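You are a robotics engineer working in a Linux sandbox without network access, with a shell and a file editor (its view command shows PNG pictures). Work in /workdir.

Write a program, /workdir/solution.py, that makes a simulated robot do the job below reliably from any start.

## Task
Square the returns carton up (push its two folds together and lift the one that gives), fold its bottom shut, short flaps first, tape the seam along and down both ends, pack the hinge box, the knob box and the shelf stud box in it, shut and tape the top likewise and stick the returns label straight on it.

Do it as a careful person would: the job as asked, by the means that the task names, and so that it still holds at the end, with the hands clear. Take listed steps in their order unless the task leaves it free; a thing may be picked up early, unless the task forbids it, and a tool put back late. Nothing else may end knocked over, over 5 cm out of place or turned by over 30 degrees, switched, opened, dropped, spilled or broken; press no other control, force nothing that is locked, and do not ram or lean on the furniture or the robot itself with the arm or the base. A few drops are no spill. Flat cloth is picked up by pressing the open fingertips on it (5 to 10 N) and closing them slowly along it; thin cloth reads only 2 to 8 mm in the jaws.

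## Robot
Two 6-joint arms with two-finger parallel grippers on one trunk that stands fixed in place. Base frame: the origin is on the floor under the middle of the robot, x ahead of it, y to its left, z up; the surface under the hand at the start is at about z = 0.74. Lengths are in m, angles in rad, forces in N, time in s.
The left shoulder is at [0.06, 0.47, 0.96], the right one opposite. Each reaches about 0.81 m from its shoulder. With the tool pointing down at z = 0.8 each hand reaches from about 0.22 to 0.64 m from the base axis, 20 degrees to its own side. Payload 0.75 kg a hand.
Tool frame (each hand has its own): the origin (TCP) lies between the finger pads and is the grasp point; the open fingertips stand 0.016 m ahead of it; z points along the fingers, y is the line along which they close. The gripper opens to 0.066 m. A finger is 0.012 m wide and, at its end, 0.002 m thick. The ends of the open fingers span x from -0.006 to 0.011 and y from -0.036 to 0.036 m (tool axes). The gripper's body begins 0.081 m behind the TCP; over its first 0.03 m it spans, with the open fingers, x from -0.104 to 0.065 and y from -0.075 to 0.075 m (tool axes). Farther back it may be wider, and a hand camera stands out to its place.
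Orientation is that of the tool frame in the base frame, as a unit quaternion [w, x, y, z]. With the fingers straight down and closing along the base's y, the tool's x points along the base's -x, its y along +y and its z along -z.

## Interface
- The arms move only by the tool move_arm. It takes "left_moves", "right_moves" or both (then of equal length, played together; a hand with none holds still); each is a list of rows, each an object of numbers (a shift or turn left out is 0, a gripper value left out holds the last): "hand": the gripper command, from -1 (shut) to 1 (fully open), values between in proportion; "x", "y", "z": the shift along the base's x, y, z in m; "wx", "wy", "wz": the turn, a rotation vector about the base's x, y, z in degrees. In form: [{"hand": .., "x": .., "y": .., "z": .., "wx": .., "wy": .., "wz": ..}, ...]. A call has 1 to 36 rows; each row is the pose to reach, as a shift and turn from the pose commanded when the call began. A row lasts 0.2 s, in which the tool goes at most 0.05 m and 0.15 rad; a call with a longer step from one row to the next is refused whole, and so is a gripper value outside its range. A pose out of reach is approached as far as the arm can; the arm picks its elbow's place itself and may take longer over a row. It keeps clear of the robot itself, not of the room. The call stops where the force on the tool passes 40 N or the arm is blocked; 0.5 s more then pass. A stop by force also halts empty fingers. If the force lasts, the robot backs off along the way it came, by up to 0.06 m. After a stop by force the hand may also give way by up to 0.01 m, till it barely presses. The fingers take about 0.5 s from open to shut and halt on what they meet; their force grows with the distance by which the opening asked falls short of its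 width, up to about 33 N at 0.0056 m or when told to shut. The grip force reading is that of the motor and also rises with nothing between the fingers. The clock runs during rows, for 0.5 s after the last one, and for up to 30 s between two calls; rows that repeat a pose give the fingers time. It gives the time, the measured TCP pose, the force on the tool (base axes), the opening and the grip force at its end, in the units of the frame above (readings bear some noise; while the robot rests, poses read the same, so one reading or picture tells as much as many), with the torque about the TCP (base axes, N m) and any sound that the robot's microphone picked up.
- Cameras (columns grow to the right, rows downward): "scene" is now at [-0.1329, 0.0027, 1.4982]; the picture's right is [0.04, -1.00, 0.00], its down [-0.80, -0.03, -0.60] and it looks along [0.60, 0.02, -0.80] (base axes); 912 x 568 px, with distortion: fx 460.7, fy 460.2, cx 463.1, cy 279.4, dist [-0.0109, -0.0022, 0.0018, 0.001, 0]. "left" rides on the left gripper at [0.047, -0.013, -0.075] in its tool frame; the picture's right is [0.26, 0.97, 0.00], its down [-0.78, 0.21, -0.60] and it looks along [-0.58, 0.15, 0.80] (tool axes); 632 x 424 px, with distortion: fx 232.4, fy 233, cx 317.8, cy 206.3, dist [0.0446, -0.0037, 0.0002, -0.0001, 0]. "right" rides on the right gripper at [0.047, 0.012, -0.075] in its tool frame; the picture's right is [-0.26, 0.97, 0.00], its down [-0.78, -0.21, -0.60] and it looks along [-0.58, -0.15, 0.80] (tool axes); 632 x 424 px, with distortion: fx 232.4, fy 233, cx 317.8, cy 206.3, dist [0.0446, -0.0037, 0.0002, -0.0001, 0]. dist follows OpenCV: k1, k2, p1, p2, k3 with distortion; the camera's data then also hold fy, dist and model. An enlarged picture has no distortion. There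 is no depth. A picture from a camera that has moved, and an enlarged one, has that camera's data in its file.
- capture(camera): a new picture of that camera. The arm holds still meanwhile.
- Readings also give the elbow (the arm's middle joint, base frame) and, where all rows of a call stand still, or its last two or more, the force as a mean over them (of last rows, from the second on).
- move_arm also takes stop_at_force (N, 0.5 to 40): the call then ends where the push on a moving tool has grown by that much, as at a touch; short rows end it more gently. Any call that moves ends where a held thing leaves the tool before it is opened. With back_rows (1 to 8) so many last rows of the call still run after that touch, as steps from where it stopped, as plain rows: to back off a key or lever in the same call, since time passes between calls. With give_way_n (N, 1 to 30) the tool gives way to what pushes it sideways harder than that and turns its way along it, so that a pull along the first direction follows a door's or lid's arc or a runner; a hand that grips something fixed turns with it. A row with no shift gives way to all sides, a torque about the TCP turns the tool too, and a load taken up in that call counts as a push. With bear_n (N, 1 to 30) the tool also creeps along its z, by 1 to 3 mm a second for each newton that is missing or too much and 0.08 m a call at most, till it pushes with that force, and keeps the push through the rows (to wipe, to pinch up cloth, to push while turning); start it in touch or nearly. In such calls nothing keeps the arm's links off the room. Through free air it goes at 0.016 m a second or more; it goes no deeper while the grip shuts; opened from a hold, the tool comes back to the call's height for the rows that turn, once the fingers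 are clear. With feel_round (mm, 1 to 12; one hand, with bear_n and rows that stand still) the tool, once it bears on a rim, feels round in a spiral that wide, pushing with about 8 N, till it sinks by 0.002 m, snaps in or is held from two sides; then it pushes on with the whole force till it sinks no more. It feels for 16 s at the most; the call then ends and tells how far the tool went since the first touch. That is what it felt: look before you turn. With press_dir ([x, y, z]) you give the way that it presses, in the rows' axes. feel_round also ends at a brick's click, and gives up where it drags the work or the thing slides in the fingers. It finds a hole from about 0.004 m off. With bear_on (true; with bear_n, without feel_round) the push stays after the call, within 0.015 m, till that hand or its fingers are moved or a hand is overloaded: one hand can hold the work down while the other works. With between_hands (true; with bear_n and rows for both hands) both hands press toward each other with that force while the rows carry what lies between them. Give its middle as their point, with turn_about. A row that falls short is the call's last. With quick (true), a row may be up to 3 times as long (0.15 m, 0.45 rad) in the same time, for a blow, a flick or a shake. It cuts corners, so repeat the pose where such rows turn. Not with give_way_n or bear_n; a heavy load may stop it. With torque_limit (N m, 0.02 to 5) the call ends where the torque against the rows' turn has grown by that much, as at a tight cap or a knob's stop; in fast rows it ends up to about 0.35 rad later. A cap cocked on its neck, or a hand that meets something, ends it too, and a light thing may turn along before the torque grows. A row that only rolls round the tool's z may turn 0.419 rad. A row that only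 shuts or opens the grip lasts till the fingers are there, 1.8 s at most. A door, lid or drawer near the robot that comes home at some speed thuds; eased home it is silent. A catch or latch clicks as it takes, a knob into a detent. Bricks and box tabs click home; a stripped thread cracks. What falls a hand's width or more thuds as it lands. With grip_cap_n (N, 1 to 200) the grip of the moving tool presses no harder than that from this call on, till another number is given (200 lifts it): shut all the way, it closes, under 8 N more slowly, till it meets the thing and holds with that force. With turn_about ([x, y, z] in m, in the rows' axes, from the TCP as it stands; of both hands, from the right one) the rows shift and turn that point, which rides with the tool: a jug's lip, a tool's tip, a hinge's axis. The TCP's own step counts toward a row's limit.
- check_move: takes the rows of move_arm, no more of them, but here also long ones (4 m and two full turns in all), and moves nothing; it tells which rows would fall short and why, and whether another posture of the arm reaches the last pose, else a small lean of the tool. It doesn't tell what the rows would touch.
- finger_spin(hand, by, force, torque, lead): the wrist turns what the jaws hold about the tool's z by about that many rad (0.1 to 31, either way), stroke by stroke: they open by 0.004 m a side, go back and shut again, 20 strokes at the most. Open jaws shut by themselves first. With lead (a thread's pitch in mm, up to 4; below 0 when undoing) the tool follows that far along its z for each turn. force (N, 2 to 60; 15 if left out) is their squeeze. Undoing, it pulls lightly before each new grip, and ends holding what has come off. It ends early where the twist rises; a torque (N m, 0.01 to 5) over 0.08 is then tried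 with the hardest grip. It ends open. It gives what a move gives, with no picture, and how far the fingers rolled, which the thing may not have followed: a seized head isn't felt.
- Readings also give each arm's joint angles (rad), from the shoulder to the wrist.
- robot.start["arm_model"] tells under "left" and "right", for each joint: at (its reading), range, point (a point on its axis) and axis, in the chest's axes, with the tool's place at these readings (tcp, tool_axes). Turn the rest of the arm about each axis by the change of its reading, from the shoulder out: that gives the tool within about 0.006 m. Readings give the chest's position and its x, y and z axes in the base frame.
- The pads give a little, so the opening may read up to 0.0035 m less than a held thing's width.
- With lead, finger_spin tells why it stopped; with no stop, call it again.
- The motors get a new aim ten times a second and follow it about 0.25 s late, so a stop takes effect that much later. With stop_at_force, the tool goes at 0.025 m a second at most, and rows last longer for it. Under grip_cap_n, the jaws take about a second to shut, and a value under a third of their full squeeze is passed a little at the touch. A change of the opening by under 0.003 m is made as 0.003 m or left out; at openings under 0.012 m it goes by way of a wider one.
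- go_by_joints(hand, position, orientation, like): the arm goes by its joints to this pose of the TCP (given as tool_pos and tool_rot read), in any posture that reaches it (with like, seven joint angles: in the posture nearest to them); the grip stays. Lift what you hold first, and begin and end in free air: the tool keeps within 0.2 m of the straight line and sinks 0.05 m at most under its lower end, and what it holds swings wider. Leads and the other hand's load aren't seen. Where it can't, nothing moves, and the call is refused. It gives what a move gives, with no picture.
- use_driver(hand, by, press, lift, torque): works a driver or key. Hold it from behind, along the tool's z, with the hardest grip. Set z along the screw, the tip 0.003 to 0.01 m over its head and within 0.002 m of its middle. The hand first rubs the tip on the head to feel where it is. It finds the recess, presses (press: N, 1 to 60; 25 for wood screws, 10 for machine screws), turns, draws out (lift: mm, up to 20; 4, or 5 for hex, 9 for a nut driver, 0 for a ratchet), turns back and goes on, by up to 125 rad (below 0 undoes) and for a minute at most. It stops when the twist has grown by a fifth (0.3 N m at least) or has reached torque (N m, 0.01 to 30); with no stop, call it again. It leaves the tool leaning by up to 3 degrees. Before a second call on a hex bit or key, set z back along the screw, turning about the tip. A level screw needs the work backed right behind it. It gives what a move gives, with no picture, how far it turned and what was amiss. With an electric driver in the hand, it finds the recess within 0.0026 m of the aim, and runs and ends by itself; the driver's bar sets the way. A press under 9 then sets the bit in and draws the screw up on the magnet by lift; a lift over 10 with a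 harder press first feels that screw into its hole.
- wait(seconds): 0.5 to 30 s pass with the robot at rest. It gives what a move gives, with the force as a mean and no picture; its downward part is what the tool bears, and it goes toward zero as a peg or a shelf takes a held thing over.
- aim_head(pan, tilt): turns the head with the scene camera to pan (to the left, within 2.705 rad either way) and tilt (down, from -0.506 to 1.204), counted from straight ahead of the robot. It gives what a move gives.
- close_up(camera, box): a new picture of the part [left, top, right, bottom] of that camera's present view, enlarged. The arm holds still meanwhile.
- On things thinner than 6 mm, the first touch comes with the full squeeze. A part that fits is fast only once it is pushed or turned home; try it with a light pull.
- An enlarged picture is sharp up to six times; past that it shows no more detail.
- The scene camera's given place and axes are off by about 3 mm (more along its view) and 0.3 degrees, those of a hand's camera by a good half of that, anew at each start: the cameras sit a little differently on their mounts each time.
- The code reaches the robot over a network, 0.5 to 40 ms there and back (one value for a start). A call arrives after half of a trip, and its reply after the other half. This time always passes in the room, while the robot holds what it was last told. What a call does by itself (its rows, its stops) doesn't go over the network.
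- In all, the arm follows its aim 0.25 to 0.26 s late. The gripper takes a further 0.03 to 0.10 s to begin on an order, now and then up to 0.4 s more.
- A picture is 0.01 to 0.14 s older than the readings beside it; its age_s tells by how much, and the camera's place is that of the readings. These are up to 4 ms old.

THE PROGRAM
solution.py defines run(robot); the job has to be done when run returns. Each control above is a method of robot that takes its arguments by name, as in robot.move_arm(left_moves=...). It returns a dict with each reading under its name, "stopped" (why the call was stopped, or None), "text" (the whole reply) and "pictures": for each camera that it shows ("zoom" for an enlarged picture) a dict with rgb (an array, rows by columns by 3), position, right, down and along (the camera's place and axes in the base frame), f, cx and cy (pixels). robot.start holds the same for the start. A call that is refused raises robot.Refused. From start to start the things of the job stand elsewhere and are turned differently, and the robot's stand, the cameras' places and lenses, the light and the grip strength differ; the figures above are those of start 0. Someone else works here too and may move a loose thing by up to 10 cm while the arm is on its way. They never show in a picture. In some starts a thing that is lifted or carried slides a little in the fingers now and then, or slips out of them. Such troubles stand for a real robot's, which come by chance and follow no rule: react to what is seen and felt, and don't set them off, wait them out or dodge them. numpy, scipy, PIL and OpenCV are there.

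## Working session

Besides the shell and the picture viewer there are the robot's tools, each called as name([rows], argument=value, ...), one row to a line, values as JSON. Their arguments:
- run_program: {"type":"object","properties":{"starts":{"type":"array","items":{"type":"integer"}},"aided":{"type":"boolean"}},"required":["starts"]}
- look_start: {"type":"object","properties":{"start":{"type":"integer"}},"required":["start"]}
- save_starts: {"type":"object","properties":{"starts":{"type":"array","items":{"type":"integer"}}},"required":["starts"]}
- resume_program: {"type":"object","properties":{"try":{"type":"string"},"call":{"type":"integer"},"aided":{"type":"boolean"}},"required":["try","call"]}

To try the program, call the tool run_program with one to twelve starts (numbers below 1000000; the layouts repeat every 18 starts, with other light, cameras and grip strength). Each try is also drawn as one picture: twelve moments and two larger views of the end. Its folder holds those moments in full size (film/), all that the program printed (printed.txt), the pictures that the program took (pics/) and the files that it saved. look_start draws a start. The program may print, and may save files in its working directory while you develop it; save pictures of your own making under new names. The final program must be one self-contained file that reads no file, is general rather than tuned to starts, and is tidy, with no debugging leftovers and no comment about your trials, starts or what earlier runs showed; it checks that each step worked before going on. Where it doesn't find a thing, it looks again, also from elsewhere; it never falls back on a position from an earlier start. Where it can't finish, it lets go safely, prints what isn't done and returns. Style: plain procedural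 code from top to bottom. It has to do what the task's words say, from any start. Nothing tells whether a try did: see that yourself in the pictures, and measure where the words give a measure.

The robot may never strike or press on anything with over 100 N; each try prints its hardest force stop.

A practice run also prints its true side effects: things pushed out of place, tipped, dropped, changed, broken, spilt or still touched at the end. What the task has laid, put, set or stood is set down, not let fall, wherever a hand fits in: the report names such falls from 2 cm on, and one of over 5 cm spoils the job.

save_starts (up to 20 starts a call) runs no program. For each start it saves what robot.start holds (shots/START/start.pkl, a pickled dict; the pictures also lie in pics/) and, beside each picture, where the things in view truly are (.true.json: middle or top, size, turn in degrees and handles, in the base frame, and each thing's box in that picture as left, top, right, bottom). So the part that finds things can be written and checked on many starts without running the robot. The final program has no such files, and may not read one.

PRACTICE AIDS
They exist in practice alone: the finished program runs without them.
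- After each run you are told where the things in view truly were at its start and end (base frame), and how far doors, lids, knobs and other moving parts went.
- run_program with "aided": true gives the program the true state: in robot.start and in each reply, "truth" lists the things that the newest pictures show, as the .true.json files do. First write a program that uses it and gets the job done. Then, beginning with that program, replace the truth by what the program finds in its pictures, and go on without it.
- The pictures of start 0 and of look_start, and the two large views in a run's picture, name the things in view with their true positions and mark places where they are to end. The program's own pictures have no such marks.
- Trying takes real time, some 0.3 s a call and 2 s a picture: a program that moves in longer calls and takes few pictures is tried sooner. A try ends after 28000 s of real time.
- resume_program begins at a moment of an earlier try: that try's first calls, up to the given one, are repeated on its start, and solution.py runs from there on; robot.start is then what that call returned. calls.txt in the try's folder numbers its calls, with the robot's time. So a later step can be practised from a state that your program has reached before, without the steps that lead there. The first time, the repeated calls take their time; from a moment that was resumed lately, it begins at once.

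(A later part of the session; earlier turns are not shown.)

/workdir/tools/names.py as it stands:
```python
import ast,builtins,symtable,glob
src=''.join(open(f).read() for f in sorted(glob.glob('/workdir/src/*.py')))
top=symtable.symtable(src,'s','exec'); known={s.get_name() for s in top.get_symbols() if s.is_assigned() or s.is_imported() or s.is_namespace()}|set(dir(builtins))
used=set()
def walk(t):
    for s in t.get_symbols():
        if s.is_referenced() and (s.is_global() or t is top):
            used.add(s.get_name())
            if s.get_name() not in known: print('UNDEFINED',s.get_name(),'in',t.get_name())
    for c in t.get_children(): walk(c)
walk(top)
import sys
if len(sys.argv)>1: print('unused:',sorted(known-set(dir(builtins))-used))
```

```bash
cd /workdir && ls && wc -l src/*.py && cat b.sh s.sh
```

```text
__pycache__
b.sh
b_old.sh
dev
m.png
m2.png
o.sh
p.sh
pics
r.sh
runs
s.sh
shots
solution.py
src
start0
t1.py
tools
   473 src/a_base.py
   388 src/b_vision.py
   249 src/c_poses.py
   113 src/d_places.py
   189 src/e_find.py
   130 src/f_boxes.py
   276 src/g_bottom.py
    89 src/h_tape.py
   137 src/i_tape.py
    26 src/j_pack.py
    56 src/k_label.py
   100 src/z_run.py
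  2226 total
#!/bin/bash
# b.sh [-r rundir call] 'plan code'  : dev build (src + harness);  b.sh final : the real program
cd /workdir
if [ "$1" = "final" ]; then cat src/*.py > solution.py; python3 -m py_compile solution.py && echo built final; exit; fi
python3 - "$@" <<'P'
import sys,pickle,base64,zlib,glob
a=sys.argv[1:]; B=0; ST=[]
while a and a[0]=='-r':
    st=pickle.load(open(glob.glob('runs/%s*'%a[1])[0]+'/states.pkl','rb'))[int(a[2])]; d=pickle.loads(st); r=d['reading']
    if 'drawings' not in d:
        d['drawings']=pickle.load(open('dev/drawings.pkl','rb'))[int(a[1].split('start')[1])]; st=pickle.dumps(d)
    ST.append((int(a[2]),[float(v) for v in list(r['left_tool_pos'])+list(r['right_tool_pos'])+[r['t']/1000]],base64.b64encode(zlib.compress(st)).decode())); a=a[3:]
trace='get_bearings hang_gun shift_box drag_flat push_folds stand_up make_square lay_short_flaps sink_short_flaps arrange fold_short fold_long take_gun put_gun_back tape_seam turn_over spread_flaps pack_box take_label stick_label'
src=''.join(open(f).read() for f in sorted(glob.glob('src/*.py')))
open('solution.py','w').write(src+'\n_BASE = %d; _STATE = %r; _PLAN = %r; _TRACE = %r\n'%(B,ST,a[0] if a else '',trace)+open('dev/harness.py').read())
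P
python3 -c "exec(open('solution.py').read())" && python3 tools/names.py && echo built
#!/bin/bash
# s.sh run... : short log
cd /workdir; for r in "$@"; do for d in runs/${r}*; do echo "== $d"; grep -vE '^    #|^  File|^    [~^]|^    [a-z_]*[( ]|^   (choose|sight|gun|took|calibration|label)|^      box|^   C\[' $d/log.txt | grep -vE "${SKIP:-^$}" | sed 's/  */ /g; s/ real=[0-9]*//; s/ t\[[^]]*\]//; s/\. / /g; s/\.\]/]/g; s/\[ /[/g; s/^ carton/ c/' | cut -c1-${W:-110} | tail -${N:-60}; done; done
```

```bash
cd /workdir && cat src/a_base.py
```

```text
"""Squares up, packs, tapes and labels a returns carton with two arms.

Lengths are in metres and angles in degrees, joint angles in radians. A pose is
(TCP position, tool axes as columns, gripper command or None). For the carton,
u runs along its seam and n points to the left of u. A step that cannot go on
raises RuntimeError; run() then lets go and prints what is left undone.
"""
import cv2
import numpy as np
from scipy.optimize import least_squares, minimize
from scipy.spatial.transform import Rotation

X, Y, Z = np.eye(3)
FLAT = np.array([1.0, 1.0, 0.0])
HANDS = ('left', 'right')
SIDE = {'left': 1, 'right': -1}
TABLE = 0.74

# The arm: upper arm, forearm, wrist to TCP, and the bend in the upper arm.
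UPPER, FORE, TOOL, BEND = 0.3059, 0.3, 0.2, 0.1974
REACH = 0.601
TIP = np.array([0.0, 0.0, 0.016])
TIP_EDGE = np.array([0.011, 0.0, 0.016])
FINGERTIP = np.array([0.001, 0.0338, 0.015])
FINGER_END = np.array([(s * x, y, z) for s in (1, -1) for x, y, z in (
    (0.003, 0.033, 0.016), (0.003, 0.0348, 0.016), (0.0145, 0.033, -0.02), (0.0145, 0.0465, -0.02))])
GRIPPER = np.array(
    [(x, s * y, z) for s in (1, -1) for x, y, z in (
        (0.03, 0.075, -0.081), (-0.03, 0.075, -0.081), (0.03, 0.075, -0.105), (-0.03, 0.075, -0.105),
        (0.065, 0.025, -0.075), (-0.104, 0.022, -0.081), (-0.12, 0.022, -0.14), (-0.065, 0.022, -0.1),
        (0.04, 0.04, -0.16), (0.04, 0.04, -0.23), (-0.04, 0.04, -0.23))])
FINGERS = np.array(
    [(x, s * y, z) for s in (1, -1) for x, y, z in (
        (0.002, 0.003, 0.016), (0.002, 0.01, -0.02), (0.025, 0.018, -0.055), (-0.025, 0.018, -0.055))])

# The robot, its last readings, the commanded poses and all that has been seen.
S = {}


# ---------------------------------------------------------------- geometry

def vec(*values):
    return np.array(values, float)


def unit(v):
    return np.asarray(v, float) / np.linalg.norm(v)


def sin(degrees):
    return np.sin(np.radians(degrees))


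def cos(degrees):
    return np.cos(np.radians(degrees))


def heading(degrees):
    return vec(cos(degrees), sin(degrees), 0)


def bearing(v):
    return np.degrees(np.arctan2(v[1], v[0]))


def wrap(degrees, period=360):
    return (degrees + period / 2) % period - period / 2


def turn(axis, degrees):
    return Rotation.from_rotvec(unit(axis) * np.radians(degrees)).as_matrix()


def turn_between(a, b):
    """Rotation vector (radians) that takes axes a to axes b."""
    return Rotation.from_matrix(b @ a.T).as_rotvec()


def part_turn(a, b, share):
    return Rotation.from_rotvec(turn_between(a, b) * share).as_matrix() @ a


def at_height(p, z):
    return vec(p[0], p[1], z)


def axes(z, x):
    """Tool axes with the fingers along z and the tool's x as near to x as can be."""
    z = unit(z)
    x = unit(x - z * (x @ z))
    return np.column_stack([x, np.cross(z, x), z])


def leaning(way, lean):
    """Fingers down, tipped by lean toward the level direction way, closing across it."""
    return axes(way * sin(lean) - Z * cos(lean), -way * cos(lean) - Z * sin(lean))


def tip_at(point, R, grip=None, spot=TIP):
    """The pose that puts a spot of the tool on a point."""
    return point - R @ spot, R, grip


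def shifted(pose, by):
    return pose[0] + by, pose[1], pose[2]


def gripping(pose, grip):
    return pose[0], pose[1], grip


def jaws(width):
    """Gripper command for an opening."""
    return float(np.clip(width / 0.033 - 1, -1, 1))


# ------------------------------------------------- kinematics and clearance

def shoulder(hand):
    return vec(0.06, 0.47 * SIDE[hand], 0.96)


def joints(hand, P, R):
    """Azimuth, the slopes of upper arm and forearm and the three wrist angles; and the wrist's distance."""
    wrist = P - TOOL * R[..., 2] - shoulder(hand)
    reach = np.linalg.norm(wrist, axis=-1)
    d = np.clip(reach, 0.05, UPPER + FORE - 1e-4)
    azimuth = np.arctan2(wrist[..., 1], wrist[..., 0])
    slope = np.arctan2(np.hypot(wrist[..., 0], wrist[..., 1]), wrist[..., 2])
    upper = slope - np.arccos((UPPER ** 2 + d * d - FORE ** 2) / (2 * UPPER * d))
    fore = slope + np.arccos((FORE ** 2 + d * d - UPPER ** 2) / (2 * FORE * d))
    base = Rotation.from_euler('ZY', np.stack([azimuth, fore], -1).reshape(-1, 2)).as_matrix()
    M = np.swapaxes(base.reshape(azimuth.shape + (3, 3)), -1, -2) @ R
    return np.stack([azimuth, upper, fore, np.arctan2(M[..., 1, 2], M[..., 0, 2]),
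                     np.arccos(np.clip(M[..., 2, 2], -1, 1)), np.arctan2(M[..., 2, 1], -M[..., 2, 0])], -1), reach


def tool_poses(hand, q):
    R = (Rotation.from_euler('ZY', q[:, [0, 2]]) * Rotation.from_euler('ZYZ', q[:, 3:])).as_matrix()
    out = UPPER * np.sin(q[:, 1]) + FORE * np.sin(q[:, 2])
    up = UPPER * np.cos(q[:, 1]) + FORE * np.cos(q[:, 2])
    return shoulder(hand) + np.stack([out * np.cos(q[:, 0]), out * np.sin(q[:, 0]), up], -1) + TOOL * R[..., 2], R


def block(centre, yaw, length, width, top):
    """An obstacle that stands on the table."""
    return vec(centre[0], centre[1], yaw, length / 2, width / 2, top)


def distance(points, blocks):
    """Distance of each point from the nearest block, below zero inside."""
    nearest = np.full(points.shape[:-1], 1.0)
    for x, y, yaw, a, b, top in blocks:
        dx, dy = points[..., 0] - x, points[..., 1] - y
        gaps = np.stack([np.abs(dx * cos(yaw) + dy * sin(yaw)) - a,
                         np.abs(dy * cos(yaw) - dx * sin(yaw)) - b, points[..., 2] - top])
        nearest = np.minimum(nearest, np.sqrt((np.maximum(gaps, 0) ** 2).sum(0)) + np.minimum(gaps.max(0), 0))
    return nearest


def clearance(points, blocks, shifts):
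    """Least distance of the points from the blocks, up to 0.04, for each level shift of them all."""
    least = np.full(len(shifts), 0.04)
    for one in blocks:
        low = points[points[:, 2] < one[5] + 0.04]
        if len(low) and len(shifts):
            least = np.minimum(least, distance(low + shifts[:, None], [one]).min(1))
    return least


def obstacles(*but):
    return [b for name, blocks in S['blocks'].items() if name not in but for b in blocks]


def hand_points(poses, load=()):
    """Points on the gripper, and on what it holds, for each pose."""
    clouds = []
    for p, R, grip in poses:
        fingers = FINGERS + np.sign(FINGERS) * Y * 0.0165 * (1 + (1 if grip is None else grip))
        clouds.append(p + np.vstack([GRIPPER, fingers, np.reshape(load, (-1, 3))]) @ R.T)
    return np.array(clouds)


def ease(hand, poses, blocks=(), shifts=np.zeros((1, 3)), load=()):
    """Least margin of the poses to the arm's limits and to the blocks, for each shift of them all."""
    P = np.array([pose[0] for pose in poses]) + shifts[:, None]
    q, reach = joints(hand, P, np.array([pose[1] for pose in poses]))
    margin = np.min([REACH - reach, reach - 0.2, 0.15 * (3.0 - np.abs(q[..., 3])),
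                     0.15 * (3.0 - np.abs(q[..., 5])), 0.15 * (2.17 - q[..., 4]), 0.15 * (q[..., 4] - 0.15),
                     0.15 * (1.21 + BEND - q[..., 1])], axis=(0, 2))
    hopeful = margin > -0.02
    points = hand_points(poses, load).reshape(-1, 3)
    margin[hopeful] = np.minimum(margin[hopeful], clearance(points, blocks, shifts[hopeful]))
    return margin


def easiest(hand, ways, blocks):
    """The margin of the way, a list of poses, that suits the arm best, and its number; earlier ones go first."""
    margins = [min(ease(hand, way, blocks)[0], 0.02) for way in ways]
    return max(margins), int(np.argmax(margins))


# ------------------------------------------------------------------ motion

def require(condition, trouble):
    if not condition:
        raise RuntimeError(trouble)


def call(control, **arguments):
    robot = S['robot']
    try:
        reply = getattr(robot, control)(**arguments)
    except robot.Refused as refusal:
        raise RuntimeError('the robot refused %s: %s' % (control, refusal))
    if 'left_tool_pos' in reply:
        S['reading'] = reply
    return reply


def as_read(hand):
    w, x, y, z = S['reading'][hand + '_tool_rot']
    return vec(*S['reading'][hand + '_tool_pos']), Rotation.from_quat([x, y, z, w]).as_matrix(), None


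def offset(hand, pose, sign=1):
    """Where the hand truly is when its motors read this pose; with sign -1, what they read when it is there."""
    q = joints(hand, *pose[:2])[0]
    P, R = tool_poses(hand, np.array([q, q + sign * S['joint offsets'][hand]]))
    return pose[0] + P[1] - P[0], R[1], pose[2]


def measured(hand):
    return offset(hand, as_read(hand))


def opening(hand):
    return S['reading'][hand + '_opening']


def force(hand):
    return vec(*S['reading'][hand + '_contact_force'])


def untrimmed(hand):
    (p, R), (dp, dR) = S['command'][hand], S['trim'][hand]
    return p - dp, dR.T @ R, None


def aim(hand, by=(0, 0, 0), grip=None):
    """The pose that the hand was last sent to, shifted by some."""
    p, R, _ = offset(hand, untrimmed(hand))
    return p + by, R, grip


def lag(hand):
    """How far the working point, the TCP or the tape gun's roller, is held back from its command."""
    spot = roller_in_hand() if S['busy'][hand] == 'tape gun' else np.zeros(3)
    (p, R), (at, has, _) = S['command'][hand], as_read(hand)
    return p - at + (R - has) @ spot


def within_reach(hand, p, R):
    wrist = p - TOOL * R[:, 2] - shoulder(hand)
    return p - wrist * max(1 - (REACH - 0.004) / np.linalg.norm(wrist), 0)


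def take_stock(hands, fell_short):
    """After a stop the command is the measured pose; after a row that fell short it has to be set so."""
    for hand in hands:
        S['command'][hand], S['trim'][hand] = as_read(hand)[:2], (np.zeros(3), np.eye(3))
        if fell_short:
            try:
                call('go_by_joints', hand=hand, position=list(S['reading'][hand + '_tool_pos']),
                     orientation=list(S['reading'][hand + '_tool_rot']), like=list(S['reading'][hand + '_joint angles']))
            except RuntimeError as refusal:
                print(refusal)


def drive(ways, speed=0.2, spin=40, **options):
    """Takes the hands through poses, as their motors read them, straight and in step. False if they stopped short."""
    rows = {hand: [] for hand in ways}
    last = {hand: S['command'][hand] for hand in ways}
    for i in range(max(map(len, ways.values()))):
        goals = {}
        for hand, way in ways.items():
            p, R, grip = way[min(i, len(way) - 1)]
            R = S['trim'][hand][1] @ R
            goals[hand] = within_reach(hand, p + S['trim'][hand][0], R), R, grip
        steps = max(1, int(np.ceil(5 * max(
            max(np.linalg.norm(p - last[hand][0]) / speed,
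                np.degrees(np.linalg.norm(turn_between(last[hand][1], R))) / spin)
            for hand, (p, R, _) in goals.items()) - 1e-6)))
        for hand, (p, R, grip) in goals.items():
            p0, R0 = last[hand]
            rows[hand] += [(p0 + (p - p0) * k / steps, part_turn(R0, R, k / steps), grip) for k in range(1, steps + 1)]
            last[hand] = p, R
    for first in range(0, max(map(len, rows.values())), 36):
        arguments = {}
        for hand in ways:
            p0, R0 = S['command'][hand]
            arguments[hand + '_moves'] = [
                dict(zip(('x', 'y', 'z', 'wx', 'wy', 'wz'), np.r_[p - p0, np.degrees(turn_between(R0, R))].tolist()),
                     **({} if grip is None else {'hand': float(grip)}))
                for p, R, grip in rows[hand][first:first + 36]]
        reply = call('move_arm', **arguments, **options)
        S['stopped'] = reply['stopped']
        if reply['stopped'] or 'short by' in reply['text']:
            take_stock(HANDS if reply['stopped'] else ways, not reply['stopped'])
            return False
        for hand in ways:
            S['command'][hand] = rows[hand][first:first + 36][-1][:2]
    return True


def move(left=None, right=None, **options):
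    """Takes each hand to a pose or through a list of them."""
    return drive({hand: [offset(hand, pose, -1) for pose in (way if isinstance(way, list) else [way])]
                  for hand, way in zip(HANDS, (left, right)) if way}, **options)


def move_both(pairs, **options):
    return move([pair[0] for pair in pairs], [pair[1] for pair in pairs], **options)


def nudge(hands, by, **options):
    return move(**{hand: aim(hand, by) for hand in hands}, **options)


def grip(hands, command, squeeze=200):
    return move(**{hand: [aim(hand, grip=command)] * 5 for hand in hands}, grip_cap_n=squeeze)


def retrim(hand, dp, dR=np.eye(3)):
    """Adds to the offset that the hand's later poses get, and gives the pose to send it to anew."""
    goal = aim(hand)
    S['trim'][hand] = S['trim'][hand][0] + dp, dR @ S['trim'][hand][1]
    return goal


def settle(hands):
    """Trims the command until the soft arm reads where it was sent."""
    for _ in range(2):
        goals = {}
        for hand in hands:
            (p, R, _), (at, has, _) = aim(hand), measured(hand)
            if np.linalg.norm(p - at) > 0.003 or np.linalg.norm(turn_between(has, R)) > 0.03:
                goals[hand] = retrim(hand, np.clip(p - at, -0.035, 0.035), R @ has.T)
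        if not goals:
            return
        move(**goals)


def bear_through(pairs, most):
    """Takes both hands through their poses under a load, making up for their give. False if that passes most."""
    for pair in pairs:
        if not move_both([pair], speed=0.06) or max(np.linalg.norm(lag(hand)) for hand in HANDS) > most:
            return False
        for hand in HANDS:
            retrim(hand, 0.7 * (aim(hand)[0] - measured(hand)[0]))
    return True


def posture(hand, pose, bent_back=False):
    """Joint angles for a pose, with the wrist bent the usual way or back."""
    q = joints(hand, *pose[:2])[0]
    return np.r_[q[:3], q[3] - np.pi * np.sign(q[3]), -q[4], q[5] - np.pi * np.sign(q[5])] if bent_back else q


def swing(hand, a, b):
    """Poses, a row apart, from one posture to another with all joints turning evenly."""
    P, R = tool_poses(hand, np.linspace(a, b, 101))
    turns = Rotation.from_matrix(R[1:] @ np.swapaxes(R[:-1], 1, 2)).magnitude()
    rows = np.cumsum(np.r_[0, np.maximum(np.linalg.norm(np.diff(P, axis=0), axis=1) / 0.045, turns / 0.14)])
    shares = np.interp(np.linspace(0, rows[-1], int(rows[-1]) + 2)[1:], rows, np.linspace(0, 1, 101))
    return [(p, R, None) for p, R in zip(*tool_poses(hand, a + np.outer(shares, b - a)))]


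def raised(hand, pose, by):
    """The pose lifted, and drawn in toward the shoulder as far as the reach demands."""
    wrist = pose[0] + Z * by - TOOL * pose[1][:, 2] - shoulder(hand)
    excess = np.hypot(*wrist[:2]) - np.sqrt(max((REACH - 0.005) ** 2 - wrist[2] ** 2, 0.04))
    return shifted(pose, Z * by - unit(wrist * FLAT) * max(excess, 0)) if by else pose


def route(hand, goal):
    """A way to the goal over all obstacles: back and up as far as needed, across and down."""
    start, load, bent_back = untrimmed(hand), S['load'][hand], S['reading'][hand + '_joint angles'][5] < 0
    blocks = obstacles() + [block(X, 0, 4, 4, TABLE)]
    room = lambda clouds: distance(clouds, blocks).min(1)
    thirds = lambda rows: np.concatenate([rows[:-1] + np.diff(rows, axis=0) * k / 3 for k in (1, 2, 3)])
    lifts = ((0, 0), (0.05, 0), (0.04, 0.04), (0.1, 0), (0.1, 0.04), (0.17, 0), (0.16, 0.04), (0.25, 0))
    best = None
    for ends in sorted(((a, b) for a in lifts for b in lifts), key=np.sum):
        over = [raised(hand, shifted(pose, -back * pose[1][:, 2]), up) for pose, (up, back) in zip((start, goal), ends)]
        stations = [posture(hand, start, bent_back), posture(hand, over[0], bent_back),
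                    posture(hand, over[1]), posture(hand, goal)]
        way = [start] + [pose for a, b in zip(stations, stations[1:]) if (a != b).any() for pose in swing(hand, a, b)] + [goal]
        places = thirds(np.array([pose[0] for pose in way]))
        wanted = [room(hand_points([pose], load)) - 0.004 + 0.25 * np.linalg.norm((places - pose[0]) * FLAT, axis=1)
                  for pose in (start, goal)]
        lack = np.maximum(np.minimum(np.minimum(*wanted), 0.035) - room(thirds(hand_points(way, load))), 0)
        fault = np.linalg.norm(lack) - 3 * min(ease(hand, over)[0] + 0.02, 0)
        if best is None or fault < best[0] - 0.002:
            best = fault, way
        if fault < 0.002:
            break
    return [gripping(pose, goal[2]) for pose in best[1][1:]]


def travel(left=None, right=None, exact=True):
    """Brings the hands to poses in free air; where an arm falls short of a row, it goes on from there."""
    goals = {hand: goal for hand, goal in zip(HANDS, (left, right)) if goal}
    for _ in range(3):
        for hand in goals:
            S['trim'][hand] = Z * (GUN_SAG if S['busy'][hand] == 'tape gun' else 0), np.eye(3)
        if drive({hand: route(hand, offset(hand, goal, -1)) for hand, goal in goals.items()}, 0.24, 42):
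            return settle(goals if exact else [])
        require(not S['stopped'], 'an arm was stopped on its way')
    require(all(np.linalg.norm(measured(hand)[0] - goal[0]) < 0.025 for hand, goal in goals.items()), 'an arm falls short')


def rest_pose(hand):
    out = heading(35 * SIDE[hand])
    return at_height(shoulder(hand) + out * 0.27, 1.03), leaning(out, 0), 1


def stand_clear(hands=HANDS):
    if hands:
        travel(**{hand: rest_pose(hand) for hand in hands}, exact=False)


def press(hands, depth, most=0.08):
    """Lowers the hands from free air until each has stalled and is held back by depth. False if one meets nothing.

    An arm at rest may stick for the first 0.02 of its command, so that much is not taken for a touch.
    """
    held, step = {hand: -0.02 for hand in hands}, max(depth / 2, 0.004)
    for _ in range(int(most / step) + 1):
        steps = {hand: np.clip(depth - held[hand], 0.003, step) for hand in hands
                 if held[hand] < depth - 0.001 and force(hand)[2] < 22}
        if not steps:
            return True
        before = {hand: lag(hand)[2] for hand in steps}
        if not move(**{hand: aim(hand, -Z * steps[hand]) for hand in steps}, speed=0.05):
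            break
        for hand in steps:
            grown = before[hand] - lag(hand)[2]
            held[hand] = held[hand] + grown if grown > steps[hand] * 0.45 or held[hand] > 0.006 else 0
    return False


def pinch_between(way, depth):
    """Brings the hands together, the right one along way, until what is between them holds them back by depth."""
    held = 0
    for _ in range(8):
        before = (lag('right') - lag('left')) @ way
        move(aim('left', -way * 0.003), aim('right', way * 0.003), speed=0.05)
        grown = (lag('right') - lag('left')) @ way - before
        held = held + grown if grown > 0.0036 or held > 0.005 else 0
        if held > depth:
            return


def start_up(robot):
    S.update(robot=robot, reading=robot.start, load={hand: () for hand in HANDS},
             busy={hand: None for hand in HANDS})
    S['gun in hand'], S['gun astray'], S['flaps'] = GUN_AS_TAKEN, False, (0, 0)
    S['eye offsets'], S['joint offsets'] = np.zeros(6), {hand: np.zeros(6) for hand in HANDS}
    S['command'] = {hand: as_read(hand)[:2] for hand in HANDS}
    S['trim'] = {hand: (np.zeros(3), np.eye(3)) for hand in HANDS}
    S['blocks'] = {'robot': [block((-0.1, 0), 0, 0.57, 1.4, 0.83)]
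                   + [block(shoulder(hand), 0, 0.14, 0.14, 1.0) for hand in HANDS]}
```

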